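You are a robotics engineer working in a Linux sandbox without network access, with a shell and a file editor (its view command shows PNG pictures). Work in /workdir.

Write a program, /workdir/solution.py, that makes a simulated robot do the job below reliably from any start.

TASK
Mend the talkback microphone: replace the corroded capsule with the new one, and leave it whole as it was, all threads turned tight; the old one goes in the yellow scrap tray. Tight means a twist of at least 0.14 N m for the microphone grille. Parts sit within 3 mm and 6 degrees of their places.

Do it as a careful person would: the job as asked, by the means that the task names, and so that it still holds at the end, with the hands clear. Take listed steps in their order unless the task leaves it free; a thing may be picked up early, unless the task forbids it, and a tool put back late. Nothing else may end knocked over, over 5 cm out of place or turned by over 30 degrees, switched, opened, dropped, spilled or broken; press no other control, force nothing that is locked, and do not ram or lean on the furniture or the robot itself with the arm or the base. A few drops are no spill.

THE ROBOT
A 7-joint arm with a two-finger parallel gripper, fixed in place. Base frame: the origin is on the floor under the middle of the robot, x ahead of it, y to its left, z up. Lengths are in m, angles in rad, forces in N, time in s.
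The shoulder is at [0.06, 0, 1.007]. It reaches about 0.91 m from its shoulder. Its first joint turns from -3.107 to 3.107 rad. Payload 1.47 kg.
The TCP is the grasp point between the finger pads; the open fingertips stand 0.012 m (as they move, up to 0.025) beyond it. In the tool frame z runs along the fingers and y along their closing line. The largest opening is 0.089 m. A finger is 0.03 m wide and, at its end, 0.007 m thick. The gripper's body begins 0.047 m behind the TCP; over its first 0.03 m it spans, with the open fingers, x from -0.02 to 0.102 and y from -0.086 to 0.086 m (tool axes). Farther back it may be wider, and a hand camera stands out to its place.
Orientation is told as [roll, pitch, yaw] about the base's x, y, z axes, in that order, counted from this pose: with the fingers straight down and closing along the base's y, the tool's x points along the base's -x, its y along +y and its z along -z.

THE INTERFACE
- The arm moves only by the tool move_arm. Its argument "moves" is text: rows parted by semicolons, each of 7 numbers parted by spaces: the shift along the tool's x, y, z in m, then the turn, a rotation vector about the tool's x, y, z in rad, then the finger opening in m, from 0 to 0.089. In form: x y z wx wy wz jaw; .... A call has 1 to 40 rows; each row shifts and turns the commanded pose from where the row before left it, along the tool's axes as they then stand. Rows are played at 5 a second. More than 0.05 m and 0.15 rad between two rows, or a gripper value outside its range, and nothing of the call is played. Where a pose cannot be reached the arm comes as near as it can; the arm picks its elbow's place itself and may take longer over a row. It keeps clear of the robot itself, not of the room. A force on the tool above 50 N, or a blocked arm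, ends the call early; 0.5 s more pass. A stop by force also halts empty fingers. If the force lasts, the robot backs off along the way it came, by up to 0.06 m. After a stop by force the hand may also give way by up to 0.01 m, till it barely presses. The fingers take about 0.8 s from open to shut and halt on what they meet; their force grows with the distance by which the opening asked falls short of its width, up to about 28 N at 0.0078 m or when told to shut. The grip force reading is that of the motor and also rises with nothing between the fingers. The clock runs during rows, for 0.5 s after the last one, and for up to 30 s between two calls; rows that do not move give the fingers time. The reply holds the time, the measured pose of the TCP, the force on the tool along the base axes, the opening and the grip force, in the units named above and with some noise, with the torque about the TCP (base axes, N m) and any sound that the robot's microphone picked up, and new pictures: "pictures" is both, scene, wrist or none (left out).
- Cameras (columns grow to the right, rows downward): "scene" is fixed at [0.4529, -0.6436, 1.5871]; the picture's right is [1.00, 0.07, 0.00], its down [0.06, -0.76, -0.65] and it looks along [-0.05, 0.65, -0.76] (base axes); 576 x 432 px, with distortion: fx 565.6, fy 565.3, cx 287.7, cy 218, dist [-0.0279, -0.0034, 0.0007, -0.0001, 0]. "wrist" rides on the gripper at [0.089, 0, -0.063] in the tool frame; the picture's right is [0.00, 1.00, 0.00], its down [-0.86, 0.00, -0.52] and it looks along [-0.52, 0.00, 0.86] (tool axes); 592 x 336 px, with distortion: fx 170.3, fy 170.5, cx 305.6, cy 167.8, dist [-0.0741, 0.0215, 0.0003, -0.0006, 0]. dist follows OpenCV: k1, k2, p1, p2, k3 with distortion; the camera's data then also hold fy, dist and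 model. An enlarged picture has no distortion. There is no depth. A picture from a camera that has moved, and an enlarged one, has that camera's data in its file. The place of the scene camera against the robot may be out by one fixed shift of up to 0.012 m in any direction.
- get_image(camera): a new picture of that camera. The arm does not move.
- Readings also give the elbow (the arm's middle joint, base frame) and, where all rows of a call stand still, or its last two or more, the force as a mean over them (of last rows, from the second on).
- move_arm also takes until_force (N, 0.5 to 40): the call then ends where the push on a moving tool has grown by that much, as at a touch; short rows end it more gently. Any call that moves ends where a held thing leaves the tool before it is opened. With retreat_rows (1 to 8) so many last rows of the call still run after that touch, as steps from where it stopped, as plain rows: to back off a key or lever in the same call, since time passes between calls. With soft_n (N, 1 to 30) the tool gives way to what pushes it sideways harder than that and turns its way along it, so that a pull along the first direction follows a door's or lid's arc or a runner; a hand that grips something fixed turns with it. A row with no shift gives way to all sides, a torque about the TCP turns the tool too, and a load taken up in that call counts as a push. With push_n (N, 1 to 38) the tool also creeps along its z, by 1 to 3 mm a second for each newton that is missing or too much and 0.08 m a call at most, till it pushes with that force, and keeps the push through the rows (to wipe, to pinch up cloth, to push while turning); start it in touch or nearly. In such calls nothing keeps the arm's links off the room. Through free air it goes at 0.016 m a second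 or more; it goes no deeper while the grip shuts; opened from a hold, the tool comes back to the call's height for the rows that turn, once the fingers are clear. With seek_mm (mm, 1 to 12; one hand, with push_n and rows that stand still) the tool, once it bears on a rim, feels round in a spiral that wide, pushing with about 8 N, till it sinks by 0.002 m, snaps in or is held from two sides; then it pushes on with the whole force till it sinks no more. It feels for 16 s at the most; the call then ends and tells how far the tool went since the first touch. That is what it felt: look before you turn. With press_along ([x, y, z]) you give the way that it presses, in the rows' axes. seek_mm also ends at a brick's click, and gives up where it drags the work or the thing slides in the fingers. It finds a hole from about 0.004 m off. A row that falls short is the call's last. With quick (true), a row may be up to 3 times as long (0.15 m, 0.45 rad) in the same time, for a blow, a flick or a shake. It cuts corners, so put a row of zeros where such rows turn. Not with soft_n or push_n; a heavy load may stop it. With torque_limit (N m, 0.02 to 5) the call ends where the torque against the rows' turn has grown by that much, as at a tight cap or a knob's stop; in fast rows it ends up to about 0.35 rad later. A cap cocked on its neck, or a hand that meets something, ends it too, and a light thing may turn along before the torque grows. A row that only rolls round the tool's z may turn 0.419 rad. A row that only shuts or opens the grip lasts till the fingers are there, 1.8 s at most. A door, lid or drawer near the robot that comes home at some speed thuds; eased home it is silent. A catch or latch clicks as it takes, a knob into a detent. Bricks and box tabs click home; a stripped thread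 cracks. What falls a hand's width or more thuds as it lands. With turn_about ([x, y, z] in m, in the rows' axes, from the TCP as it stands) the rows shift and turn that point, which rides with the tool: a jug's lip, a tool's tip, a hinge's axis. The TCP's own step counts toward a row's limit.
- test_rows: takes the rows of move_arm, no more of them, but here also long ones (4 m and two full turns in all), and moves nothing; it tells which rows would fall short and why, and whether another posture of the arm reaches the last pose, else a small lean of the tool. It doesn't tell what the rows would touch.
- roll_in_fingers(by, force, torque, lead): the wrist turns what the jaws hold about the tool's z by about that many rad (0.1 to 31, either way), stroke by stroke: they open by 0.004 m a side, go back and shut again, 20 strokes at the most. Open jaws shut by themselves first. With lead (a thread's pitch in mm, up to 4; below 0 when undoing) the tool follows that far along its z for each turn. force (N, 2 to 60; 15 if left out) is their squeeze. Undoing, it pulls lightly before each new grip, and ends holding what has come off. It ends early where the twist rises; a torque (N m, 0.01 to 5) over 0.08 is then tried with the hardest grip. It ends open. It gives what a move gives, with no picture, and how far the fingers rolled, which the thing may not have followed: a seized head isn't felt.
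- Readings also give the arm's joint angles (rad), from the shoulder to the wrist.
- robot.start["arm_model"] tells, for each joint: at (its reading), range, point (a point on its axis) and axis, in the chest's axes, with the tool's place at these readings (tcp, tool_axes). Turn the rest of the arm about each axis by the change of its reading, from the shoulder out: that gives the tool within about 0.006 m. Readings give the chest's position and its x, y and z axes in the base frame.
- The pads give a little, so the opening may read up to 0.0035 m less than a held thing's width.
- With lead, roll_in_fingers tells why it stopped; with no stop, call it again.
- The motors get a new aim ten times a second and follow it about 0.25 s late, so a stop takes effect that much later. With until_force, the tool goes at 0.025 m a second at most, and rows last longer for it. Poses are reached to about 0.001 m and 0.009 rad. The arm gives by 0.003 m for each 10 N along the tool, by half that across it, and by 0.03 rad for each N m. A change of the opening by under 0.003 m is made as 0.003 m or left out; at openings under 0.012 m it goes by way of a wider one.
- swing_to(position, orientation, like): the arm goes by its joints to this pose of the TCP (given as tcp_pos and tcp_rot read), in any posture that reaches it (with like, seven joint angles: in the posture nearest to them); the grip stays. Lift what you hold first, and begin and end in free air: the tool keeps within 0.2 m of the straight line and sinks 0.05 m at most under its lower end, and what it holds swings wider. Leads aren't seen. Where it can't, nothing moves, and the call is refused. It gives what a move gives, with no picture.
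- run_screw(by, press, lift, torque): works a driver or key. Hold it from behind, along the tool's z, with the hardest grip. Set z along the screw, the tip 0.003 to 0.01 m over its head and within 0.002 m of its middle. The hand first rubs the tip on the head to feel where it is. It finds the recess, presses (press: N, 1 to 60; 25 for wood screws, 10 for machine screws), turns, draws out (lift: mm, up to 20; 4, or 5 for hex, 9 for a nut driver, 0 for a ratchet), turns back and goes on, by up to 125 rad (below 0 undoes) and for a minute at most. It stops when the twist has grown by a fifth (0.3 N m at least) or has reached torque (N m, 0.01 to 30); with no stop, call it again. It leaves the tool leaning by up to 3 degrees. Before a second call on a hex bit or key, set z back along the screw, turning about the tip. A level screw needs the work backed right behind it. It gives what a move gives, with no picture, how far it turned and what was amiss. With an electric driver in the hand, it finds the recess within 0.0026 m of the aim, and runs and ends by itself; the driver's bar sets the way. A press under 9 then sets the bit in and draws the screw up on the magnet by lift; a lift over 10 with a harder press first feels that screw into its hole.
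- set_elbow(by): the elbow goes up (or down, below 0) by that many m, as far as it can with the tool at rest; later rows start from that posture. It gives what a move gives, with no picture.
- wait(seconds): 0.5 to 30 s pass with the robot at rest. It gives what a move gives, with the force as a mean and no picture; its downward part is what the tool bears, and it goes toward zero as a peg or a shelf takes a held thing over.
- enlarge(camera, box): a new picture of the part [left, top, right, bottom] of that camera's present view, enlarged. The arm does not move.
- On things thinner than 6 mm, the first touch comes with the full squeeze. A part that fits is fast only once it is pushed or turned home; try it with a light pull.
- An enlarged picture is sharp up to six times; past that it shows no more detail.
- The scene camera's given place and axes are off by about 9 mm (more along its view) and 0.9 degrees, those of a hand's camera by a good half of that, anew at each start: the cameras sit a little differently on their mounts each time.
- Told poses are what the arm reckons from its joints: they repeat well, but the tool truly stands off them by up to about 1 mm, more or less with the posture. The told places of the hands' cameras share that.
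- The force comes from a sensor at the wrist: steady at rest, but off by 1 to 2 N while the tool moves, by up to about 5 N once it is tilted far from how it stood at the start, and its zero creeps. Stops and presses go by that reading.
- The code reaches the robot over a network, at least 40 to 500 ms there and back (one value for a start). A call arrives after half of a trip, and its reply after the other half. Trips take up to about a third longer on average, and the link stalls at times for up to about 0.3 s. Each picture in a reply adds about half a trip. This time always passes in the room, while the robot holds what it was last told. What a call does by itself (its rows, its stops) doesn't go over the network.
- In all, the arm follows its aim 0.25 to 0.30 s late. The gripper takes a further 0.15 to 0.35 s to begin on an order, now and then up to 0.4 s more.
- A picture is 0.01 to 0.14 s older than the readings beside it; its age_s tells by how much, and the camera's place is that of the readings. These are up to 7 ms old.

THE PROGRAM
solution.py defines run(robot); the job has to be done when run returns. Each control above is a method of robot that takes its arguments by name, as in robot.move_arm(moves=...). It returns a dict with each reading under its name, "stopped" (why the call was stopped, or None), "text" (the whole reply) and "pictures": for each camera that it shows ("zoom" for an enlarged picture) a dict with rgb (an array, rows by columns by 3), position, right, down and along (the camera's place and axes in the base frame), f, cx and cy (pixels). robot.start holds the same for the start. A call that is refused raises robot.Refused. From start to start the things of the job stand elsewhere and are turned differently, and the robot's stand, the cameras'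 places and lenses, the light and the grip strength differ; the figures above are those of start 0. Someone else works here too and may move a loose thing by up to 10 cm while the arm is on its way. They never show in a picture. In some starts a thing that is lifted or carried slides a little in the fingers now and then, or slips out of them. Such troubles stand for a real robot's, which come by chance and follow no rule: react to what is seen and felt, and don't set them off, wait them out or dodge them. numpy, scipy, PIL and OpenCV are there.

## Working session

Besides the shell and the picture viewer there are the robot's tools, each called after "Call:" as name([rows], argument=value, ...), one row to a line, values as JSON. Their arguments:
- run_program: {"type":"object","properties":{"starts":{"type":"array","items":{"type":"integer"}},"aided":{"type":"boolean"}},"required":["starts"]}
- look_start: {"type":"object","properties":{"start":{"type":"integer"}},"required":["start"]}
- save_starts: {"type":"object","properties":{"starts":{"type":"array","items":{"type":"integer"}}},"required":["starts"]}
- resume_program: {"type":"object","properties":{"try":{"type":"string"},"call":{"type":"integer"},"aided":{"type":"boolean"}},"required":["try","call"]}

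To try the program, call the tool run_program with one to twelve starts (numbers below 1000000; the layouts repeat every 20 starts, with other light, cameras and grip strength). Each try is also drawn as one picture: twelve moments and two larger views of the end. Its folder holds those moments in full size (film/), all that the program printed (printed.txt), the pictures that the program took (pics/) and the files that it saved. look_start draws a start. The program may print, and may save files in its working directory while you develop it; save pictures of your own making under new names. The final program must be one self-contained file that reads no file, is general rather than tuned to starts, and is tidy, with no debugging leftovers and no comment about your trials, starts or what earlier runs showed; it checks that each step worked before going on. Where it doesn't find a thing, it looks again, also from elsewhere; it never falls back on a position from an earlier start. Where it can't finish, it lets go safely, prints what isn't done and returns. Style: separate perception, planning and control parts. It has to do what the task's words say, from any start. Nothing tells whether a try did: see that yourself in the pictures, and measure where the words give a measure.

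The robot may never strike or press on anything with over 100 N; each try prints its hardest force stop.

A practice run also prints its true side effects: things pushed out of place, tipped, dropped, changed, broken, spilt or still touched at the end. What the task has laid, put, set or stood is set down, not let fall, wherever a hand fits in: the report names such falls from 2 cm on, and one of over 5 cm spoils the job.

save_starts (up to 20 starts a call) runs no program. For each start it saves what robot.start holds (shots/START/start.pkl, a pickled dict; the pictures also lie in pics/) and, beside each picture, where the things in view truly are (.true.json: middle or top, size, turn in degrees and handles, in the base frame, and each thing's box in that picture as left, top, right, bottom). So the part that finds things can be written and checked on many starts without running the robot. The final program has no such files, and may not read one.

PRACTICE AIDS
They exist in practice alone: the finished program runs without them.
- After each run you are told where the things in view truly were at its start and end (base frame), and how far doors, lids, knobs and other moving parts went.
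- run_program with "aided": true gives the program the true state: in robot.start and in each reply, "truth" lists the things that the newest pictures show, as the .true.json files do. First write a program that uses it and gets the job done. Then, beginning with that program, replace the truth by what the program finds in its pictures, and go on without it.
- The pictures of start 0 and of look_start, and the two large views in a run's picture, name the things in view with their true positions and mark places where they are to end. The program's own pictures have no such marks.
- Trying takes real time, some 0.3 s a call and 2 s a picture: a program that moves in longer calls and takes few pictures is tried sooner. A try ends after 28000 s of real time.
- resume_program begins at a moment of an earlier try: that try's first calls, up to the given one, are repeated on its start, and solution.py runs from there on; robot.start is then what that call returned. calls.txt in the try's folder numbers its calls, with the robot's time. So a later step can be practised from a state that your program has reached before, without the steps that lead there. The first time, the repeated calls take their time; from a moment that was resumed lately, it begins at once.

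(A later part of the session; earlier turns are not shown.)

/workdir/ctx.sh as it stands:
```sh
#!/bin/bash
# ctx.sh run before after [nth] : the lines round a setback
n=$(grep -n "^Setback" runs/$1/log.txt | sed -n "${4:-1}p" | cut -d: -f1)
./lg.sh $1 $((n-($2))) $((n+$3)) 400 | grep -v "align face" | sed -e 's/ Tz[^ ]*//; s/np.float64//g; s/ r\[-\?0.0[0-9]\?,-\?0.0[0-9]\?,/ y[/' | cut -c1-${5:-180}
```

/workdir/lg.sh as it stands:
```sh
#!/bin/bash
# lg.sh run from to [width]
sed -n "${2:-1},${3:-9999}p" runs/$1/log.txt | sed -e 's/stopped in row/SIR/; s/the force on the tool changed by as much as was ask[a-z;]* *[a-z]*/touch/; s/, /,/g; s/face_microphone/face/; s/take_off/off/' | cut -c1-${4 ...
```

```bash
cd /workdir; ./ctx.sh 031_start260 22 75 1 170
```

```text
#94 t202 remove_capsule.off.seize.lower p[0.4498,-0.2241,1.0004] y[2.62] F[-0.4,0.1,-0.3] o0.0440 g0.1 j0.02  
#95 t204 off.seize.close_on.set_jaw p[0.4499,-0.2238,1.0005] y[2.62] F[-0.1,0.7,-0.3] o0.0248 g27.7 j0.02  
#96 t205 remove_capsule.off.unplug.nudge p[0.4499,-0.2238,1.0005] y[2.62] F[0.6,-0.1,-5.1] o0.0248 g28.0 j0.02  
#97 t206 remove_capsule.off.unplug.nudge p[0.4499,-0.2238,1.0005] y[2.62] F[0.6,-0.4,-11.0] o0.0248 g28.2 j0.02  
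#98 t208 remove_capsule.off.unplug.nudge p[0.4499,-0.2238,1.0068] y[2.62] F[-0.8,0.4,-0.8] o0.0248 g28.0 j0.02 ['heard: pop']  |old [0.45,-0.223,0.996] y-104 t1
#99 t210 remove_capsule.off.unplug.nudge p[0.45,-0.2238,1.0068] y[2.62] F[-0.6,0.3,-0.8] o0.0248 g27.8 j0.02  
#100 t211 off.hold.rise.follow p[0.4498,-0.2238,1.0695] y[2.62] F[-0.4,0.2,-1.1] o0.0248 g27.7 j0.02   |old [0.45,-0.224,1.059] y-104 t1
INJECT old discard travel 4 8
#101 t215 find.visit.travel.follow p[0.6143,-0.1349,1.0686] y[2.0] F[-0.6,0.4,-0.3] o0.0116 g0.0 j0.87 ['heard: thud']  |old [0.594,-0.103,0.866] y53 t90 |tray [0.613,-0.
#102 visit.inspect.look_at.close_up [249,76,357,176] 
    recognise inspect scrap tray 0.84 [ 0.6116 -0.1215  0.8615] lean 0.00 yaw 0.00
    plan ('corroded capsule',array([ 0.6135,-0.1253, 0.883 ]),array([ 2.02,-0.35]),'gap 0.011')
#103 t217 remove_capsule.discard.travel.follow p[0.6135,-0.1258,1.0698] r[0.0,-0.35,2.03] F[-0.6,0.3,-0.4] o0.0116 g0.2 j0.81  
#104 t220 remove_capsule.discard.travel.follow p[0.6131,-0.1252,0.9423] r[0.0,-0.35,2.02] F[-0.6,0.2,0.0] o0.0116 g0.1 j0.71  
#105 discard.inspect.look_at.close_up [197,53,404,223] 
    recognise inspect scrap tray 0.79 [ 0.6134 -0.1254  0.8615] lean 0.00 yaw 0.00
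#106 t222 set_down.check_hold.is_gripping.nudge p[0.6131,-0.1253,0.9424] r[0.0,-0.35,2.02] F[-0.5,0.1,-0.1] o0.0116 g0.1 j0.72  
#107 t224 set_down.check_hold.is_gripping.nudge p[0.6131,-0.1254,0.9425] r[0.0,-0.35,2.02] F[-0.5,0.1,-0.1] o0.0116 g0.0 j0.72  
#108 t225 set_down.check_hold.is_gripping.nudge p[0.6131,-0.1254,0.9425] r[0.0,-0.35,2.02] F[-0.6,0.1,-0.1] o0.0116 g0.1 j0.72  
Setback: the corroded capsule is no longer in the fingers.
#109 t227 clear_hand.is_gripping.nudge p[0.6131,-0.1254,0.9425] r[0.0,-0.35,2.02] F[-0.5,0.1,-0.1] o0.0116 g0.1 j0.72  
#110 t228 clear_hand.is_gripping.nudge p[0.6131,-0.1253,0.9424] r[0.0,-0.35,2.02] F[-0.5,0.1,-0.0] o0.0116 g0.1 j0.72  
#111 t230 clear_hand.is_gripping.nudge p[0.6131,-0.1254,0.9425] r[0.0,-0.35,2.02] F[-0.5,0.1,-0.0] o0.0116 g0.1 j0.72  
#112 t232 clear_hand.rise.follow p[0.6126,-0.1254,1.069] r[0.0,-0.35,2.02] F[-0.5,0.5,-0.4] o0.0116 g0.0 j0.81  
#113 t233 remove_capsule.is_on.feel_crown.set_jaw p[0.6127,-0.1253,1.0691] r[0.0,-0.35,2.02] F[-0.5,0.4,-0.4] o0.0600 g0.1 j0.81  
#114 t236 face.hover.travel.follow p[0.4494,-0.2244,1.0686] y[1.81] F[-0.5,0.1,-0.6] o0.0600 g0.1 j0.83  
#115 is_on.feel_crown.face.close_up [268,123,339,208] 
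#116 t238 feel_crown.g.touch_top.set_jaw p[0.4499,-0.2246,1.0687] y[1.81] F[-0.3,0.1,-0.4] o0.0000 g23.0 j0.83  
#117 t243 feel_crown.g.touch_top.lower p[0.4493,-0.2238,1.0059] y[1.81] F[-0.8,0.1,0.3] o0.0000 g22.4 j0.83 ['SIR 20: touch'] 
#118 t244 feel_crown.g.touch_top.lower p[0.4494,-0.2238,1.0059] y[1.81] F[-0.7,-0.1,0.0] o0.0000 g22.9 j0.83 ['SIR 2: touch'] 
    touch_top 0.9814 over bench 0.1324
#119 t245 is_on.feel_crown.rise.follow p[0.4491,-0.2238,1.0691] y[1.81] F[-0.2,0.1,-0.5] o0.0000 g23.0 j0.83  
Done: pull the corroded capsule.
#120 t248 find.visit.travel.follow p[0.6135,-0.1252,1.0701] y[2.01] F[-0.5,0.5,-0.2] o0.0000 g22.9 j0.89  
#121 visit.inspect.look_at.close_up [252,79,354,174] 
    recognise inspect scrap tray 0.85 [ 0.612  -0.1224  0.8615] lean 0.00 yaw 0.00
#122 scrap.inspect.look_at.close_up [271,95,337,165] 
    recognise inspect corroded capsule 0.25 [ 0.5654 -0.1118  0.865 ] lean 1.57 yaw -2.63
#123 t250 find.visit.travel.follow p[0.6135,-0.1251,1.0682] y[2.02] F[-0.3,0.2,-0.6] o0.0000 g23.4 j0.88  
#124 visit.inspect.look_at.close_up [276,98,332,157] 
    recognise inspect corroded capsule 0.47 [ 0.5931 -0.1047  0.865 ] lean 1.57 yaw -0.64
#125 t252 scrap.pick.set_jaw p[0.6135,-0.1258,1.0683] y[2.02] F[-0.4,0.2,-0.6] o0.0476 g0.1 j0.88  
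#126 t253 find.visit.travel.follow p[0.5927,-0.1041,1.0686] y[2.35] F[-0.1,0.0,-0.2] o0.0476 g0.1 j0.59  
#127 visit.inspect.look_at.close_up [275,96,332,159] 
    recognise inspect corroded capsule 0.21 [ 0.5666 -0.1115  0.865 ] lean 1.57 yaw -2.59
#128 t258 pick.find.travel.follow p[0.5943,-0.1053,1.0696] y[-1.74] F[-0.6,0.1,-0.2] o0.0476 g0.1 j-1.58  
#129 pick.find.look.wide  
    guesses ('corroded capsule',[(0.72,[0.445,-0.555],(0.0)),(0.41,[0.8,-0.221],(1.6)),(0.39,[0.359,-0.624],(1.6)),(0.38,[0.438,-0.588],(3.1)),(0.33,[0.553,-0.307],(1.6))
#130 t267 find.visit.travel.follow p[0.4217,-0.5216,1.0701] y[3.08] F[-0.7,0.0,-0.5] o0.0476 g0.0 j-0.96  
#131 visit.inspect.look_at.close_up [295,83,352,142] 
    recognise inspect corroded capsule 0.22 [ 0.4502 -0.5583  0.8644] lean 0.00 yaw 0.00
#132 t272 find.visit.travel.follow p[0.6719,-0.1739,1.0686] y[-1.62] F[-0.2,-0.1,-0.5] o0.0476 g0.0 j-1.78  
#133 visit.inspect.look_at.close_up [345,115,401,172] 
    recognise inspect corroded capsule 0.34 [ 0.7979 -0.214   0.861 ] lean 1.57 yaw -2.36
#134 t278 pick.find.travel.follow p[0.5946,-0.1051,1.0685] y[1.35] F[-0.5,0.0,-0.6] o0.0476 g0.0 j1.55  
#135 pick.find.look.wide  
#136 scrap.pick.find.scene  
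    guesses ('corroded capsule',[(0.65,[0.84,-0.178],(1.6)),(0.57,[0.806,-0.221],(1.6)),(0.53,[0.372,-0.141],(3.1)),(0.41,[0.74,-0.402],(3.1)),(0.39,[0.783,-0.08],(1.6)),
#137 t293 find.visit.travel.follow p[0.6788,-0.1533,1.0678] y[-1.58] F[-0.1,-0.1,-0.3] o0.0476 g0.1 j-1.78  
#138 visit.inspect.look_at.close_up [361,121,417,177] 
    recognise inspect corroded capsule 0.13 [ 0.8109 -0.2092  0.861 ] lean 1.57 yaw -2.33
#139 t299 find.visit.travel.follow p[0.6731,-0.1743,1.0704] y[1.66] F[-0.3,0.3,-0.4] o0.0476 g0.1 j1.13  
#140 visit.inspect.look_at.close_up [195,68,259,131] 
    recognise inspect corroded capsule 0.37 [ 0.7917 -0.2154  0.861 ] lean 1.57 yaw 2.04
#141 t305 pick.find.travel.follow p[0.4336,-0.1044,1.0693] y[-1.82] F[-0.6,0.0,-0.4] o0.0476 g0.0 j-1.55  
#142 pick.find.look.wide  
    guesses ('corroded capsule',[(0.46,[0.267,-0.662],(1.6)),(0.36,[0.803,-0.215],(1.6)),(0.31,[0.672,-0.136],(1.6)),(0.3,[0.611,-0.384],(1.6)),(0.29,[0.316,-0.6],(1.6)),
#143 t315 find.visit.travel.follow p[0.2548,-0.6071,1.0713] y[2.78] F[-0.6,0.1,0.2] o0.0476 g0.0 j-1.05  
#144 visit.inspect.look_at.close_up [293,81,355,141] 
    recognise inspect corroded capsule 0.19 [ 0.283  -0.6457  0.861 ] lean 1.57 yaw 0.83
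#145 t321 pick.find.travel.follow p[0.4334,-0.1035,1.0677] y[1.27] F[-0.5,-0.2,-0.6] o0.0476 g0.0 j1.67  
#146 pick.find.look.wide  
    guesses ('corroded capsule',[(0.39,[0.763,-0.055],(1.6)),(0.37,[0.58,-0.108],(3.1)),(0.37,[0.672,-0.122],(0.0)),(0.25,[0.682,0.044],(3.1))])
#147 t333 find.visit.travel.follow p[0.6939,-0.0449,1.0691] y[-1.1] F[-0.6,0.2,-0.5] o0.0476 g0.0 j-2.11  
#148 visit.inspect.look_at.close_up [315,122,372,178] 
    recognise inspect corroded capsule 0.21 [ 0.7808 -0.0528  0.861 ] lean 1.57 yaw -2.35
#149 t336 find.visit.travel.follow p[0.5801,-0.1072,1.0695] y[-0.95] F[-0.6,0.4,-0.5] o0.0476 g0.1 j-2.40  
#150 visit.inspect.look_at.close_up [275,99,331,158] 
    recognise inspect corroded capsule 0.53 [ 0.5934 -0.105   0.865 ] lean 1.57 yaw -0.67
#151 scrap.pick.look.wide  
    sweep take_stock scrap tray n1 0.85 [ 0.6126 -0.1179  0.849 ]
#152 t338 scrap.pick.set_jaw p[0.5804,-0.1071,1.0695] y[-0.95] F[-0.6,0.2,-0.4] o0.0344 g0.0 j-2.40  
    plan ('corroded capsule',array([ 0.5999,-0.1128, 0.8806]),array([2.47,0.  ]),'gap 0.000')
#153 t344 scrap.pick.travel.follow p[0.6002,-0.113,1.0698] y[2.47] F[-0.6,0.5,-0.3] o0.0344 g0.0 j0.40  
#154 t347 scrap.pick.travel.follow p[0.599,-0.1129,0.9321] y[2.48] F[-0.4,0.4,-0.4] o0.0344 g0.0 j0.38  
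#155 scrap.pick.look_at.close_up [272,146,328,216] 
    refine pick 0.90 [ 0.5927 -0.1045  0.865 ]
#156 t350 scrap.pick.lower p[0.5996,-0.1129,0.8801] y[2.47] F[-0.2,0.2,-0.4] o0.0344 g0.2 j0.38  
#157 t352 scrap.pick.close_on.set_jaw p[0.5998,-0.1133,0.88] y[2.47] F[-0.7,0.1,-0.3] o0.0244 g28.2 j0.38   |old [0.592,-0.106,0.866] y-129 t90
#158 t355 pick.hold.rise.follow p[0.5989,-0.1137,1.0689] y[2.46] F[-0.6,0.2,-1.4] o0.0244 g27.6 j0.41   |old [0.591,-0.107,1.055] y-129 t90
```

```bash
cd /workdir; ./ctx.sh 031_start265 12 62 1 170
```

```text
INJECT old discard travel 7 8
#100 t206 find.visit.travel.follow p[0.6943,-0.028,1.0694] y[2.8] F[-0.1,-0.0,0.2] o0.0115 g0.1 j0.30 ['heard: thud']  |old [0.699,0.1,0.863] y176 t90
#101 visit.inspect.look_at.close_up [239,49,354,159] 
    recognise inspect scrap tray 0.91 [ 0.7218 -0.0291  0.8623] lean 0.00 yaw 0.00
    plan ('corroded capsule',array([ 0.7218,-0.0291, 0.8814]),array([-0.79, 0.  ]),'gap 0.010')
#102 t212 remove_capsule.discard.travel.follow p[0.6972,-0.0282,1.069] y[-0.79] F[-0.2,0.2,-0.2] o0.0115 g0.1 j-2.31  
#103 t215 remove_capsule.discard.travel.follow p[0.7214,-0.0292,0.9413] y[-0.78] F[-0.2,0.1,-0.1] o0.0115 g0.0 j-2.28  
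#104 discard.inspect.look_at.close_up [204,74,398,242] 
    recognise inspect scrap tray 0.79 [ 0.7169 -0.0241  0.8623] lean 0.00 yaw 0.00
#105 t217 set_down.check_hold.is_gripping.nudge p[0.7215,-0.0289,0.9415] y[-0.78] F[-0.2,0.0,0.1] o0.0115 g0.1 j-2.28  
#106 t218 set_down.check_hold.is_gripping.nudge p[0.7215,-0.0289,0.9415] y[-0.78] F[-0.2,0.0,0.2] o0.0115 g0.1 j-2.28  
#107 t220 set_down.check_hold.is_gripping.nudge p[0.7215,-0.0289,0.9415] y[-0.78] F[-0.2,0.0,0.2] o0.0115 g0.0 j-2.28  
Setback: the corroded capsule is no longer in the fingers.
#108 t221 clear_hand.is_gripping.nudge p[0.7215,-0.0289,0.9415] y[-0.78] F[-0.2,0.0,0.2] o0.0115 g0.0 j-2.28  
#109 t223 clear_hand.is_gripping.nudge p[0.7215,-0.0289,0.9415] y[-0.78] F[-0.2,0.0,0.2] o0.0115 g0.0 j-2.28  
#110 t224 clear_hand.is_gripping.nudge p[0.7215,-0.0289,0.9415] y[-0.78] F[-0.2,0.0,0.2] o0.0115 g0.0 j-2.28  
#111 t226 clear_hand.rise.follow p[0.6952,-0.0272,1.071] y[-0.78] F[-0.2,-0.1,0.3] o0.0115 g0.1 j-2.31  
#112 t228 remove_capsule.is_on.feel_crown.set_jaw p[0.6953,-0.0271,1.0704] y[-0.78] F[-0.2,-0.0,0.2] o0.0600 g0.0 j-2.31  
#113 t231 face.hover.travel.follow p[0.6317,-0.1939,1.0704] y[-1.16] F[-0.3,0.3,0.4] o0.0600 g0.0 j-2.23  
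#114 is_on.feel_crown.face.close_up [265,115,339,202] 
#115 t233 feel_crown.g.touch_top.set_jaw p[0.6318,-0.1939,1.0701] y[-1.16] F[-0.2,-0.1,0.2] o0.0000 g22.9 j-2.23  
#116 t238 feel_crown.g.touch_top.lower p[0.6313,-0.1948,1.0067] y[-1.16] F[-0.3,0.1,0.8] o0.0000 g22.3 j-2.24 ['SIR 20: touch'] 
#117 t239 feel_crown.g.touch_top.lower p[0.6313,-0.1948,1.0067] y[-1.16] F[-0.3,0.1,0.7] o0.0000 g22.4 j-2.24 ['SIR 2: touch'] 
    touch_top 0.9822 over bench 0.1324
#118 t240 is_on.feel_crown.rise.follow p[0.6313,-0.1939,1.0693] y[-1.16] F[0.0,0.2,-0.3] o0.0000 g22.9 j-2.24  
Done: pull the corroded capsule.
#119 t245 find.visit.travel.follow p[0.6946,-0.0236,1.0695] y[2.8] F[-0.2,0.0,0.4] o0.0000 g23.5 j0.30  
#120 visit.inspect.look_at.close_up [241,54,355,162] 
    recognise inspect scrap tray 0.88 [ 0.7214 -0.0291  0.8623] lean 0.00 yaw 0.00
#121 scrap.inspect.look_at.close_up [265,69,334,143] 
    recognise inspect corroded capsule 0.11 [ 0.6794 -0.0376  0.8658] lean 1.57 yaw 2.35
#122 t247 find.visit.travel.follow p[0.6954,-0.0281,1.07] y[2.8] F[0.2,0.0,0.5] o0.0000 g23.1 j0.29  
#123 visit.inspect.look_at.close_up [268,77,325,138] 
    recognise inspect corroded capsule 0.08 [0.7044 0.0016 0.8658] lean 1.57 yaw -2.37
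#124 t251 scrap.find.travel.follow p[0.6764,-0.0283,1.0702] y[-1.6] F[-0.2,-0.1,0.1] o0.0000 g23.0 j-1.52  
#125 scrap.find.look.wide  
    guesses ('corroded capsule',[(0.92,[0.7,0.116],(1.6)),(0.49,[0.503,-0.456],(3.1)),(0.48,[0.809,-0.226],(1.6)),(0.37,[0.807,-0.223],(1.6)),(0.36,[0.42,-0.49],(1.6)),(0
#126 t258 find.visit.travel.follow p[0.6882,0.0993,1.0701] y[-0.58] F[0.5,0.2,0.2] o0.0000 g23.3 j-2.31  
#127 visit.inspect.look_at.close_up [276,97,339,158] 
    recognise inspect corroded capsule 0.84 [0.6996 0.0996 0.8618] lean 1.57 yaw -1.64
#128 t260 scrap.pick.set_jaw p[0.6882,0.0993,1.0697] y[-0.58] F[0.1,-0.0,0.2] o0.0477 g0.1 j-2.30  
#129 t265 find.visit.travel.follow p[0.6875,0.0973,1.0703] y[2.99] F[-0.1,0.0,0.1] o0.0477 g0.1 j0.31  
#130 visit.inspect.look_at.close_up [270,87,330,143] 
    recognise inspect corroded capsule 0.89 [0.699  0.0999 0.8618] lean 1.57 yaw -1.64
#131 scrap.pick.look.wide  
    sweep take_stock scrap tray n1 0.86 [ 0.7219 -0.0258  0.8498]
    sweep take_stock liner n1 0.95 [ 0.5868 -0.0618  0.8498]
    plan ('corroded capsule',array([0.6988,0.0963,0.88  ]),array([ 1.51,-0.35]),'gap 0.018')
#132 t270 scrap.pick.travel.follow p[0.699,0.0963,1.069] r[0.0,-0.35,1.5] F[0.2,-0.3,-0.3] o0.0477 g0.2 j1.64  
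#133 t273 scrap.pick.travel.follow p[0.6988,0.097,0.9324] r[0.0,-0.35,1.51] F[0.1,-0.3,-0.2] o0.0477 g0.1 j1.51  
#134 scrap.pick.look_at.close_up [267,103,334,185] 
    refine pick 0.94 [0.6993 0.1011 0.8618]
#135 t277 scrap.pick.lower p[0.699,0.097,0.8794] r[-0.0,-0.36,1.51] F[0.4,-0.4,0.2] o0.0477 g0.1 j1.46  
#136 t278 scrap.pick.close_on.set_jaw p[0.6988,0.0971,0.8801] r[-0.01,-0.35,1.51] F[0.0,-0.3,-0.0] o0.0248 g28.0 j1.46   |old [0.699,0.1,0.862] y176 t90
#137 t281 pick.hold.rise.follow p[0.7003,0.0956,1.0685] r[-0.0,-0.35,1.51] F[-0.1,0.0,-1.1] o0.0248 g28.0 j1.64   |old [0.701,0.099,1.051] y177 t90
#138 t284 find.visit.travel.follow p[0.6956,-0.0272,1.0708] y[2.8] F[0.4,0.0,-0.6] o0.0248 g27.6 j0.30   |old [0.699,-0.028,1.053] y-154 t70
#139 visit.inspect.look_at.close_up [241,51,355,160]  |old [0.699,-0.028,1.054] y-155 t70
    recognise inspect scrap tray 0.90 [ 0.7214 -0.0291  0.8623] lean 0.00 yaw 0.00
    plan ('corroded capsule',array([ 0.7195,-0.0276, 0.8889]),array([2.5,0. ]),'gap 0.016')
#140 t286 scrap.discard.travel.follow p[0.6956,-0.0258,1.0708] y[2.5] F[0.1,-0.2,-0.3] o0.0248 g27.8 j0.59   |old [0.698,-0.028,1.053] y-172 t70
#141 t290 scrap.discard.travel.follow p[0.7191,-0.028,0.9489] y[2.5] F[0.2,-0.1,-0.2] o0.0248 g27.8 j0.58   |old [0.721,-0.03,0.931] y-171 t70
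#142 discard.inspect.look_at.close_up [210,67,397,235]  |old [0.722,-0.03,0.931] y-171 t70
    recognise inspect scrap tray 0.76 [ 0.7261 -0.0287  0.8623] lean 0.00 yaw 0.00
#143 t294 scrap.discard.set_down.lower p[0.7196,-0.0275,0.8881] y[2.5] F[-0.1,-0.2,0.3] o0.0248 g27.8 j0.58 ['SIR 16: touch']  |old [0.722,-0.029,0.87] y-171 t70 |tray [0
#144 t295 scrap.discard.set_down.lower p[0.7196,-0.0275,0.8881] y[2.5] F[-0.1,-0.2,0.4] o0.0248 g27.6 j0.58 ['SIR 2: touch'] 
#145 t296 scrap.discard.set_down.set_jaw p[0.7197,-0.0274,0.8881] y[2.5] F[0.1,-0.3,0.2] o0.0360 g0.0 j0.58   |old [0.729,-0.034,0.867] y-127 t90
#146 t299 discard.set_down.rise.follow p[0.6956,-0.0277,1.0694] y[2.5] F[0.3,-0.1,-0.4] o0.0360 g0.1 j0.58  
#147 t300 find.visit.travel.follow p[0.6961,-0.0273,1.07] y[2.5] F[0.0,-0.3,0.0] o0.0360 g0.0 j0.59  
#148 visit.inspect.look_at.close_up [238,53,346,158] 
    recognise inspect scrap tray 0.81 [ 0.7237 -0.0268  0.8623] lean 0.00 yaw 0.00
```

```bash
cd /workdir; grep -n -E "INJECT|Setback|Done" runs/031_start262/log.txt; grep -n "foam" runs/031_start262/log.txt | head -5 | cut -c1-250; ./ctx.sh 031_start262 62 0 2 200 | grep -v -E "sweep take|is_gripping"
```

```text
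37:Done: find the microphone, the tray and the new capsule.
96:Done: unscrew the grille.
110:INJECT liner park travel 4 6
119:Setback: the liner is no longer in the fingers.
137:Done: lift off the liner.
181:Done: pull the corroded capsule.
182:Done: put the corroded capsule in the scrap tray.
233:Done: set the new capsule on its peg.
279:Done: press the new capsule home.
335:Setback: the liner is not seated.
450:Setback: the liner is not seated.
510:Setback: the liner is not where it was.
590:Setback: the liner is not seated.
693:Setback: the liner is not seated.
726:Setback: the liner is no longer in the fingers.
75:#57 strip.park.look.wide   |foam [0.508, -0.321, 0.994] y-140 t0 |gri [0.374, -0.352, 1.075] y142 t0
108:#76 t166 take_off.hold.rise.follow p[0.5074, -0.3225, 1.0703] r[0.0, 0.0, 2.52] F[-0.1, 0.6, 0.2] Tz0.01 o0.0355 g3.0 j-0.07   |foam [0.508, -0.322, 1.064] y-140 t0
111:#77 t170 strip.park.travel.follow p[0.5188, -0.185, 1.0701] r[-0.01, 0.0, 2.76] F[0.1, 0.3, 0.3] Tz0.00 o0.0346 g0.1 j-0.01 ['heard: thud']  |foam [0.584, -0.241, 0.869] y-100 t180
299:#194 t383 fetch.pick.close_on.set_jaw p[0.5831, -0.2439, 0.8765] r[-0.0, 0.0, -2.37] F[-0.0, 0.4, 0.1] Tz0.00 o0.0349 g0.9 j-1.30   |foam [0.585, -0.242, 0.869] y-100 t179
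302:#197 t390 pick.hold.rise.follow p[0.5837, -0.2434, 1.0692] r[-0.0, 0.0, -2.37] F[-0.2, 0.5, -0.1] Tz0.00 o0.0349 g1.2 j-1.26   |foam [0.586, -0.242, 1.062] y-100 t179
#178 t350 feel_crown.g.touch_top.set_jaw p[0.5087,-0.3204,1.0696] y[1.83] F[-0.0,0.4,-0.0] o0.0000 g22.8 j0.63  
#179 t354 feel_crown.g.touch_top.lower p[0.5071,-0.3222,1.0294] y[1.83] F[-0.3,0.5,0.6] o0.0000 g21.9 j0.62 ['SIR 13: touch'] 
#180 t355 feel_crown.g.touch_top.lower p[0.507,-0.3221,1.0294] y[1.83] F[-0.2,0.6,0.5] o0.0000 g22.2 j0.62 ['SIR 2: touch'] 
    touch_top 1.0049 over bench 0.1556
#181 t356 press_home.feel_crown.rise.follow p[0.5072,-0.322,1.0694] y[1.83] F[0.1,0.7,-0.2] o0.0000 g22.8 j0.62  
Done: press the new capsule home.
#182 t358 mount.fetch.pick.set_jaw p[0.5074,-0.3215,1.0696] y[1.83] F[0.0,0.2,-0.2] o0.0605 g0.1 j0.62  
#183 t361 find.visit.travel.follow p[0.5193,-0.1859,1.0697] y[3.06] F[0.1,0.1,0.0] o0.0605 g0.2 j-0.31  
#184 visit.inspect.look_at.close_up [275,91,340,160] 
    recognise inspect liner 0.07 [ 0.4934 -0.1553  0.8677] lean 1.57 yaw -0.78
#185 t364 pick.find.travel.follow p[0.519,-0.1863,1.0698] y[-1.92] F[-0.1,0.6,-0.2] o0.0605 g0.0 j-1.61  
#186 pick.find.look.wide  
    guesses ('liner',[(0.87,[0.585,-0.242],(0.0)),(0.49,[0.492,-0.06],(1.6)),(0.48,[0.829,-0.225],(1.6)),(0.46,[0.344,-0.727],(1.6)),(0.46,[0.344,-0.659],(1.6)),(0.45,[0.325,-0.652],(0.0))])
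#187 t370 find.visit.travel.follow p[0.5852,-0.2416,1.0696] y[-1.17] F[-0.2,-0.2,-0.1] o0.0605 g0.1 j-2.43  
#188 visit.inspect.look_at.close_up [276,90,341,159] 
    recognise inspect liner 0.68 [ 0.5868 -0.2422  0.8686] lean 0.00 yaw 0.00
#189 fetch.pick.look.wide  
    plan ('liner',array([ 0.5868,-0.2422, 0.8756]),array([-2.37, 0.  ]),'gap 0.021')
#190 t374 fetch.pick.travel.follow p[0.5862,-0.2431,1.0699] y[-2.39] F[0.0,0.2,-0.1] o0.0605 g0.2 j-1.25  
#191 t378 fetch.pick.travel.follow p[0.5873,-0.2419,0.9332] y[-2.37] F[-0.1,0.2,0.1] o0.0605 g0.1 j-1.27  
#192 fetch.pick.look_at.close_up [271,129,348,215] 
    refine pick 0.45 [ 0.5833 -0.2439  0.8686]
#193 t382 mount.fetch.pick.lower p[0.5831,-0.2438,0.8763] y[-2.37] F[-0.1,0.4,-0.1] o0.0605 g0.2 j-1.30  
#194 t383 fetch.pick.close_on.set_jaw p[0.5831,-0.2439,0.8765] y[-2.37] F[-0.0,0.4,0.1] o0.0349 g0.9 j-1.30   |foam [0.585,-0.242,0.869] y-100 t179
#195 t386 mount.fetch.pick.close_on p[0.5831,-0.2439,0.8765] y[-2.37] F[-0.0,0.4,0.3] o0.0349 g0.3 j-1.30  
#197 t390 pick.hold.rise.follow p[0.5837,-0.2434,1.0692] y[-2.37] F[-0.2,0.5,-0.1] o0.0349 g1.2 j-1.26   |foam [0.586,-0.242,1.062] y-100 t179
#198 t393 face.hover.travel.follow p[0.5089,-0.3205,1.07] y[2.52] F[0.1,0.2,-0.3] o0.0349 g0.8 j-0.09   |foam [0.511,-0.322,1.063] y-180 t179
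#199 g.offer.face.close_up [272,118,346,206] 
#200 g.offer.check_grip.close_up [273,151,350,269] 
    in_fingers check_grip m0.73 n37 slide -2.0 lean 0.02 mid [ 0.5089 -0.3205  1.0641]
#201 t396 slip_on.g.offer.lower p[0.5069,-0.3226,1.0367] y[2.52] F[0.1,0.3,-0.1] o0.0349 g1.0 j-0.09   |foam [0.509,-0.324,1.029] y-180 t180
#202 t397 g.offer.settle.follow p[0.5081,-0.3218,1.0365] y[2.52] F[0.0,0.4,-0.2] o0.0349 g0.4 j-0.10   |foam [0.51,-0.324,1.029] y-180 t179
#203 t398 g.offer.settle.follow p[0.5072,-0.322,1.0365] y[2.52] F[-0.2,0.1,-0.2] o0.0349 g0.9 j-0.10   |foam [0.509,-0.324,1.029] y-180 t179
#204 t400 slip_on.g.offer.lower p[0.5069,-0.3222,1.0297] y[2.52] F[-0.3,0.2,-0.1] o0.0349 g0.5 j-0.10 ['SIR 4: touch']  |foam [0.509,-0.323,1.026] y-179 t180
#205 t401 slip_on.g.offer.lower p[0.5074,-0.3224,1.0273] y[2.52] F[-0.4,0.2,-0.3] o0.0349 g1.4 j-0.10 ['SIR 3: touch']  |foam [0.509,-0.324,1.026] y-179 t180
#206 t402 slip_on.g.offer.lower p[0.5064,-0.3216,1.0246] y[2.52] F[-0.2,0.4,-0.2] o0.0349 g0.7 j-0.10 ['SIR 3: touch']  |foam [0.508,-0.323,1.025] y-178 t180
    offer liner left 0.0237 grip [-0.      0.      0.0272]
#207 t403 mount.slip_on.lower p[0.5069,-0.3221,1.0182] y[2.52] F[-0.2,0.2,-0.2] o0.0349 g0.7 j-0.09 ['SIR 4: touch']  |foam [0.509,-0.323,1.03] y-175 t180
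#208 t405 mount.slip_on.lower p[0.506,-0.3215,1.0016] y[2.52] F[-0.3,0.2,0.3] o0.0349 g0.2 j-0.10   |foam [0.508,-0.323,1.024] y-171 t180
#209 t406 mount.let_go.set_jaw p[0.506,-0.3214,1.0016] y[2.52] F[-0.2,0.3,-0.0] o0.0525 g0.0 j-0.10  
#210 t408 mount.let_go.rise.follow p[0.5062,-0.3215,1.0692] y[2.52] F[0.0,0.3,-0.3] o0.0525 g0.0 j-0.09  
#211 t409 mount.feel_crown.set_jaw p[0.5061,-0.3214,1.0695] y[2.52] F[-0.4,0.3,-0.1] o0.0595 g0.2 j-0.09  
#212 t410 face.hover.travel.follow p[0.5092,-0.321,1.0692] y[2.61] F[-0.2,0.3,-0.2] o0.0595 g0.1 j-0.18  
#213 mount.feel_crown.face.close_up [272,119,346,208] 
#214 t413 feel_crown.g.touch_top.set_jaw p[0.5092,-0.3211,1.0694] y[2.61] F[-0.2,0.2,-0.1] o0.0000 g20.9 j-0.18  
#215 t414 feel_crown.g.touch_top.lower p[0.5089,-0.3213,1.067] y[2.61] F[-0.1,0.2,-0.2] o0.0000 g21.0 j-0.18 ['SIR 3: touch'] 
#216 t415 feel_crown.g.touch_top.lower p[0.5089,-0.3215,1.0672] y[2.61] F[-0.2,0.3,0.1] o0.0000 g20.4 j-0.18 ['SIR 2: touch'] 
    touch_top 1.0427 over bench 0.1934
Setback: the liner is not seated.
```

```bash
cd /workdir; cat tmp/show.py; python3 tmp/show.py a 031_start262:188 031_start262:192 031_start262:200 031_start262:213; grep -E "INJECT|Setback|Done|recognise|refine|plan|gri \[" runs/031_start264/log.txt | sed -n '/INJECT/,$p' | sed -e 's/ p\[.*\] Tz[^ ]*//' | cut -c1-200
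```

```text
import sys,pickle,glob,numpy as np,cv2
ims=[]
for a in sys.argv[2:]:
    run,n=a.split(':')
    f=glob.glob('/workdir/runs/%s/%03d_*.pkl'%(run,int(n)))[0]
    d=pickle.load(open(f,'rb')); im=np.array(d['pic']['rgb'],np.uint8)
    s=340/im.shape[0]; im=cv2.resize(im,None,fx=s,fy=s,interpolation=cv2.INTER_CUBIC)
    im=np.ascontiguousarray(im[:340]); cv2.putText(im,a[-8:],(3,14),0,0.5,(255,255,255),1); ims.append(im)
rows=[[]];w=0
for im in ims:
    if w+im.shape[1]>1500: rows.append([]); w=0
    rows[-1].append(im); w+=im.shape[1]
W=max(sum(i.shape[1] for i in r) for r in rows)
out=np.vstack([np.pad(np.hstack(r),((0,0),(0,W-sum(i.shape[1] for i in r)),(0,0))) for r in rows])
cv2.imwrite('/workdir/tmp/'+sys.argv[1]+'.png',out[...,::-1])
INJECT grille offer face_microphone 5 18
#256 t528 face_microphone.hover.travel.follow o0.0424 g0.0 j-2.35 ['heard: thud']  |gri [0.602, -0.407, 0.877] y-16 t90
Setback: the grille is no longer in the fingers.
    recognise inspect grille 0.09 [ 0.5356 -0.3257  0.8783] lean 0.00 yaw 0.00
    recognise inspect grille 0.29 [ 0.6036 -0.4253  0.8769] lean 1.57 yaw 1.37
    recognise inspect grille 0.41 [ 0.6014 -0.4077  0.8783] lean 0.00 yaw 0.00
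    recognise inspect grille 0.55 [ 0.6016 -0.4093  0.8769] lean 1.57 yaw -1.95
    plan ('grille', array([ 0.6016, -0.4093,  0.8733]), array([1.19, 0.  ]), 'gap 0.000')
    refine pick 0.45 [ 0.6004 -0.4091  0.8769]
Setback: the hand touched something near the grille.
    recognise inspect grille 0.56 [ 0.6016 -0.409   0.8769] lean 1.57 yaw -1.95
    plan ('grille', array([ 0.6016, -0.409 ,  0.8733]), array([1.19, 0.  ]), 'gap 0.000')
    refine pick 0.45 [ 0.6    -0.4094  0.8769]
Setback: the hand touched something near the grille.
    recognise inspect grille 0.54 [ 0.5999 -0.4063  0.8783] lean 0.00 yaw 0.00
    plan ('grille', array([ 0.5999, -0.4063,  0.8733]), array([2.2, 0. ]), 'gap 0.000')
    refine pick 0.38 [ 0.6014 -0.4042  0.8783]
Setback: the grille is not where it was.
    recognise inspect grille 0.62 [ 0.6017 -0.4068  0.8769] lean 1.57 yaw 1.31
    plan ('grille', array([ 0.6022, -0.4052,  0.8762]), array([-1.83, -0.35]), 'gap 0.000')
    refine pick 0.49 [ 0.6009 -0.4075  0.8769]
Setback: the hand touched something near the grille.
    recognise inspect grille 0.54 [ 0.5998 -0.4062  0.8783] lean 0.00 yaw 0.00
    plan ('grille', array([ 0.5998, -0.4062,  0.8733]), array([2.2, 0. ]), 'gap 0.000')
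    refine pick 0.37 [ 0.6012 -0.4044  0.8783]
Setback: the grille is not where it was.
```

View /workdir/tmp/a.png

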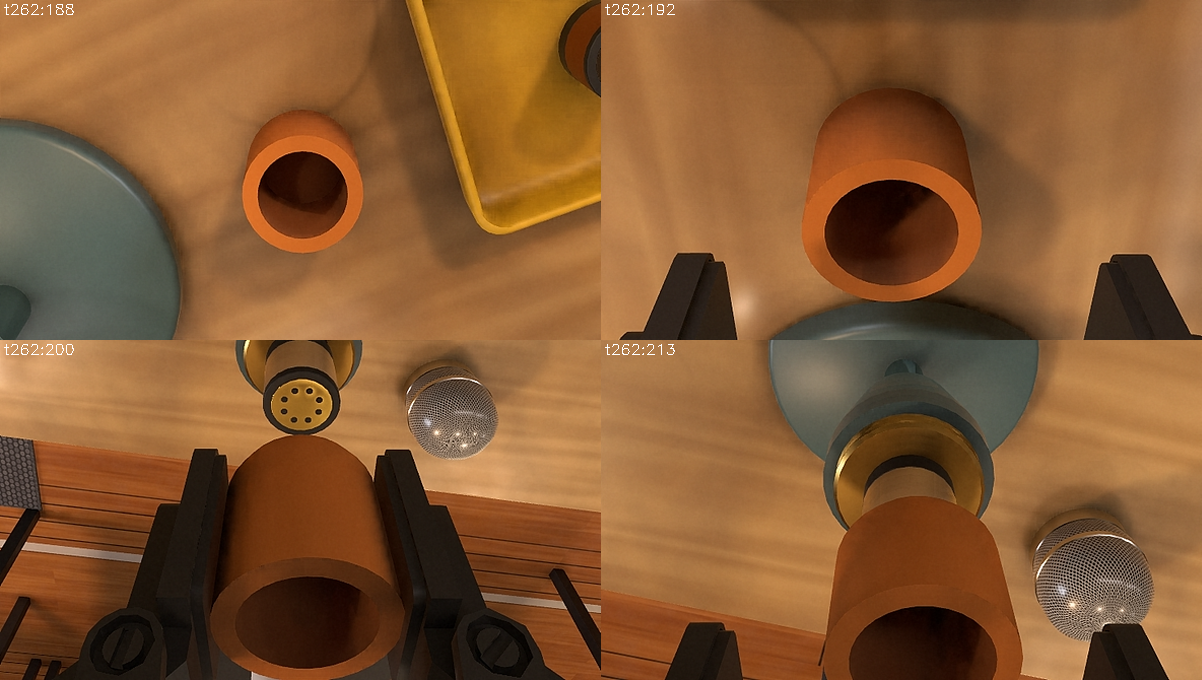

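```bash
cd /workdir; sed -n '/INJECT/,$p' runs/031_start264/log.txt | grep -E "close_up|lower|Setback" | sed -e 's/ Tz[^ ]*//; s/stopped in row/SIR/' | cut -c1-170 | head -32; ls runs/031_start264/*.pkl | tail -22 | xargs -n1 basename | tr '\n' ' '
```

```text
#257 g.offer.face_microphone.close_up [270, 127, 339, 210] 
Setback: the grille is no longer in the fingers.
#266 mount.feel_crown.face_microphone.close_up [270, 126, 339, 210] 
#268 t547 feel_crown.g.touch_top.lower p[0.5548, -0.3402, 1.0362] r[0.01, -0.01, -1.39] F[0.8, 0.7, 3.3] o0.0000 g21.8 j-2.25 ['SIR 12: the force on the tool changed by a
#269 t548 feel_crown.g.touch_top.lower p[0.5549, -0.3403, 1.0377] r[0.0, -0.01, -1.39] F[0.9, 0.7, 2.3] o0.0000 g22.5 j-2.25 ['SIR 2: the force on the tool changed by as 
#273 visit.inspect.look_at.close_up [268, 93, 343, 172] 
#277 visit.inspect.look_at.close_up [301, 68, 379, 147] 
#279 visit.inspect.look_at.close_up [292, 85, 370, 166] 
#284 visit.inspect.look_at.close_up [244, 100, 317, 177] 
#288 fetch.pick.look_at.close_up [265, 129, 348, 226] 
#289 t598 mount.fetch.pick.lower p[0.5998, -0.4094, 0.885] r[0.0, -0.0, 1.19] F[0.7, 0.3, 1.7] o0.0788 g0.9 j1.24 ['SIR 20: the force on the tool changed by as much as wa
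#290 t599 mount.fetch.pick.lower p[0.6, -0.4094, 0.885] r[0.01, -0.0, 1.19] F[0.5, -0.2, 1.7] o0.0788 g0.0 j1.24 ['SIR 3: the force on the tool changed by as much as was 
Setback: the hand touched something near the grille.
#295 mount.feel_crown.face_microphone.close_up [271, 129, 340, 212] 
#297 t613 feel_crown.g.touch_top.lower p[0.555, -0.3416, 1.0375] r[-0.0, 0.0, 1.29] F[0.6, 0.6, 1.5] o0.0000 g20.9 j1.20 ['SIR 11: the force on the tool changed by as muc
#298 t614 feel_crown.g.touch_top.lower p[0.5551, -0.3417, 1.0377] r[-0.0, 0.0, 1.29] F[0.6, 0.9, 2.0] o0.0000 g21.7 j1.20 ['SIR 2: the force on the tool changed by as muc
#302 visit.inspect.look_at.close_up [243, 100, 322, 181] 
#306 fetch.pick.look_at.close_up [264, 130, 347, 227] 
#307 t630 mount.fetch.pick.lower p[0.6006, -0.4095, 0.8848] r[0.0, -0.0, 1.19] F[0.5, 0.2, 1.8] o0.0788 g0.1 j1.22 ['SIR 19: the force on the tool changed by as much as w
#308 t632 mount.fetch.pick.lower p[0.6008, -0.4097, 0.8847] r[0.0, -0.0, 1.19] F[0.4, 0.0, 1.3] o0.0788 g0.1 j1.22 ['SIR 3: the force on the tool changed by as much as wa
Setback: the hand touched something near the grille.
#313 mount.feel_crown.face_microphone.close_up [272, 128, 340, 211] 
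#315 t646 feel_crown.g.touch_top.lower p[0.5543, -0.3407, 1.0376] r[-0.0, 0.0, 1.29] F[0.6, 0.6, 1.3] o0.0000 g20.4 j1.19 ['SIR 11: the force on the tool changed by as mu
#316 t647 feel_crown.g.touch_top.lower p[0.5544, -0.3407, 1.0376] r[-0.0, 0.0, 1.29] F[0.2, 0.6, 1.7] o0.0000 g22.1 j1.19 ['SIR 2: the force on the tool changed by as muc
#320 visit.inspect.look_at.close_up [242, 101, 321, 182] 
#324 fetch.pick.look_at.close_up [264, 125, 348, 219] 
Setback: the grille is not where it was.
#329 mount.feel_crown.face_microphone.close_up [271, 128, 339, 212] 
#331 t673 feel_crown.g.touch_top.lower p[0.5542, -0.3404, 1.0375] r[0.0, 0.0, 2.26] F[0.3, 0.8, 1.4] o0.0000 g19.8 j0.25 ['SIR 11: the force on the tool changed by as muc
#332 t674 feel_crown.g.touch_top.lower p[0.5552, -0.3409, 1.0373] r[0.0, 0.0, 2.26] F[0.5, 0.5, 1.3] o0.0000 g19.5 j0.25 ['SIR 2: the force on the tool changed by as much
#336 visit.inspect.look_at.close_up [244, 99, 317, 176] 
#340 fetch.pick.look_at.close_up [260, 100, 350, 204]  |foam [0.554, -0.34, 0.993] y-41 t1
279_inspect.pkl 281_look.pkl 282_find.pkl 284_inspect.pkl 285_look.pkl 288_pick.pkl 295_face_microphone.pkl 302_inspect.pkl 303_look.pkl 306_pick.pkl 313_face_microphone.pkl 320_inspect.pkl 321_look.pkl 324_pick.pkl 329_face_microphone.pkl 336_inspect.pkl 337_look.pkl 340_pick.pkl 347_face_microphone.pkl 354_inspect.pkl 355_look.pkl 358_pick.pkl 
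```

```bash
cd /workdir; python3 tmp/show.py a 031_start264:279 031_start264:284 031_start264:288 031_start264:320 031_start264:340 031_start264:285
```

```text
(no output)
```

View /workdir/tmp/a.png

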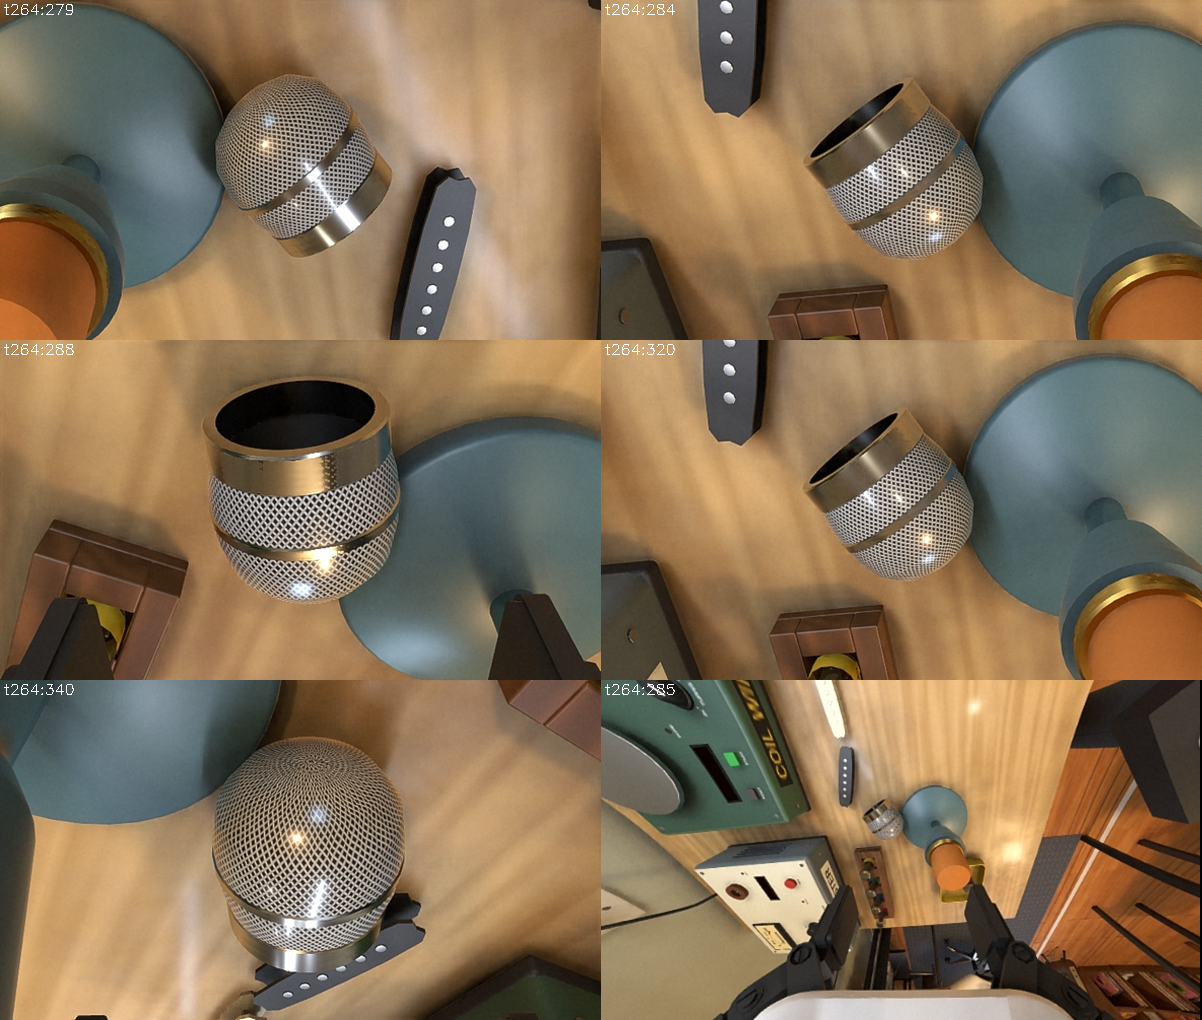

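```bash
cd /workdir; cat dev/t14.py | head -60; cat dev/common.py | head -40; grep -l "thud" runs/0[12][0-9]_*/log.txt | tr '\n' ' '
```

```text
from common import *
def calib3(run):
    cam=Camera(); fs=sorted(glob.glob(run+'/*survey.pkl'))
    raw=[pickle.load(open(f,'rb')) for f in fs]
    vs=[load2(f,cam) for f in fs]
    vs=[v for v in vs if v.told.point[2]<1.4]
    wide=[v for v in vs if v.focal[0]<200]; zs=[v for v in vs if v.focal[0]>200][:4]
    m=zs[0].tool.point; cam.wood=woodref(wide,m)
    for v in zs: v.hide_fingers(v.tool,v.opening)
    p=upright(at_height(m,zs[0].tool.point[2]-WHOLE.height-HEADROOM))
    for r in (0.012,0.005): p=align(WHOLE,p,zs,[0.01,0.01,0,0,0,0],reach=r,mount_slack=[0.005]*3+[0.01]*3).pose
    cam.mic=p
    return cam
def load2(f,cam):
    d=pickle.load(open(f,'rb')); d['truth']=d['truth'] or []
    v=View(d['pic'],cam); v.tool=Pose(np.array(d['tcp']),Rotation.from_euler('xyz',d['rot']).as_matrix()@R0); v.opening=d['opening']; v.truth=tr(d); v.raw=d['truth']; v.name=f.split('/')[-1][:-4]; v.tag=d['tag']
    return v
if __name__=='__main__':
  ims=[]
  for run,ns in (('023_start308',[(58,GRILLE),(84,LINER),(133,OLD)]),('023_start310',[(56,GRILLE),(278,GRILLE),(76,LINER)]),('023_start304',[(56,GRILLE),(200,NEW),(76,LINER)]),('023_start314',[(203,LINER)]),('023_start313',[(202,LINER),(56,GRILLE)])):
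    cam=calib3('/workdir/runs/'+run)
    for n,s in ns:
        v=load2(glob.glob('/workdir/runs/%s/%03d_*.pkl'%(run,n))[0],cam); v.hide_fingers(v.tool,v.opening)
        p=upright(v.tool.point-UP*(TIP_GAP+fingertip(2*s.radius)))
        fits=in_fingers(s,p,v.tool,v); b=max(fits,key=lambda f:f.match)
        print(run[-3:],n,' '.join('%.0f:%.2f'%(1000*(p.point-f.pose.point)[2],f.match) for f in fits),'| n',b.edges,'lean %.2f'%b.pose.lean)
        ims.append(draw(v,[(s,b.pose)],3,(245,135,365,275)))
  sheet(ims,4,'/workdir/tmp/a.png')
import sys,glob,pickle,json,os
D=os.path.dirname(os.path.abspath(__file__))
for f in sorted(glob.glob(D+'/p[0-9]_*.py')): exec(compile(open(f).read(),f,'exec'))
np.set_printoptions(precision=4,suppress=True,linewidth=170)
KEYS={'talkback microphone':'mic','microphone grille':'gri','foam liner':'foam','new capsule':'new','corroded capsule':'old','yellow scrap tray':'tray'}
R0=np.diag([-1.,1.,-1.])
def tr(d): return {KEYS[x['name']]:np.array(x.get('centre',x.get('top'))) for x in d['truth'] if x['name'] in KEYS}
def load(f,cam):
    d=pickle.load(open(f,'rb')); v=View(d['pic'],cam); v.tool=Pose(np.array(d['tcp']),Rotation.from_euler('xyz',d['rot']).as_matrix()@R0); v.opening=d['opening']; v.truth=tr(d); v.name=f.split('/')[-1][:-4]
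    return v
def woodref(views,m):
    a=np.arange(60)*2*np.pi/60
    P=np.concatenate([np.stack([m[0]+r*np.cos(a),m[1]+r*np.sin(a),np.full(60,0.85)],1) for r in (0.075,0.09,0.105)])
    return np.median(np.concatenate([sample(v.rgb,v.project(P))[v.shows(v.project(P))] for v in views]),0)
def draw(v,items,k=1,crop=None,mask=True):
    im=v.rgb[:,:,::-1].astype(np.uint8).copy()
    if mask:
        cs,_=cv2.findContours(v.hidden,cv2.RETR_LIST,cv2.CHAIN_APPROX_NONE); cv2.drawContours(im,cs,-1,(255,0,255),1)
    im=cv2.resize(im,None,fx=k,fy=k,interpolation=cv2.INTER_CUBIC)
    for s,p in items:
        e=outline(s,p,v)
        for q in (e.pixels+0.5)*k-0.5: cv2.circle(im,tuple((q*16).round().astype(int)),14,(0,255,0),-1,cv2.LINE_AA,4)
    if crop: im=im[crop[1]*k:crop[3]*k,crop[0]*k:crop[2]*k]
    return im
def sheet(ims,cols,out):
    h=max(i.shape[0] for i in ims); w=max(i.shape[1] for i in ims); rows=(len(ims)+cols-1)//cols
    S=np.zeros((rows*h,cols*w,3),np.uint8)
    for k,im in enumerate(ims): S[k//cols*h:k//cols*h+im.shape[0],k%cols*w:k%cols*w+im.shape[1]]=im
    cv2.imwrite(out,S)
def calib(run):
    cam=Camera()
    sv=[load(f,cam) for f in sorted(glob.glob(run+'/*survey.pkl'))]; zs=[load(f,cam) for f in sorted(glob.glob(run+'/*_mic.pkl'))]
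    m=sv[0].truth['mic']; cam.wood=woodref(sv,m)
    f=align(WHOLE,upright(at_height(m,0.85)),zs,[0.01,0.01,0,0,0,0],reach=0.008,mount_slack=[0.005]*3+[0.01]*3)
    for v in zs+sv: v.hide_fingers(v.tool,v.opening)
    return cam,f,sv,zs
def hull(solid,pose): return pose.place(solid.corners[:,::6])
runs/019_start221/log.txt runs/019_start222/log.txt runs/019_start231/log.txt runs/023_start304/log.txt runs/023_start315/log.txt 
```

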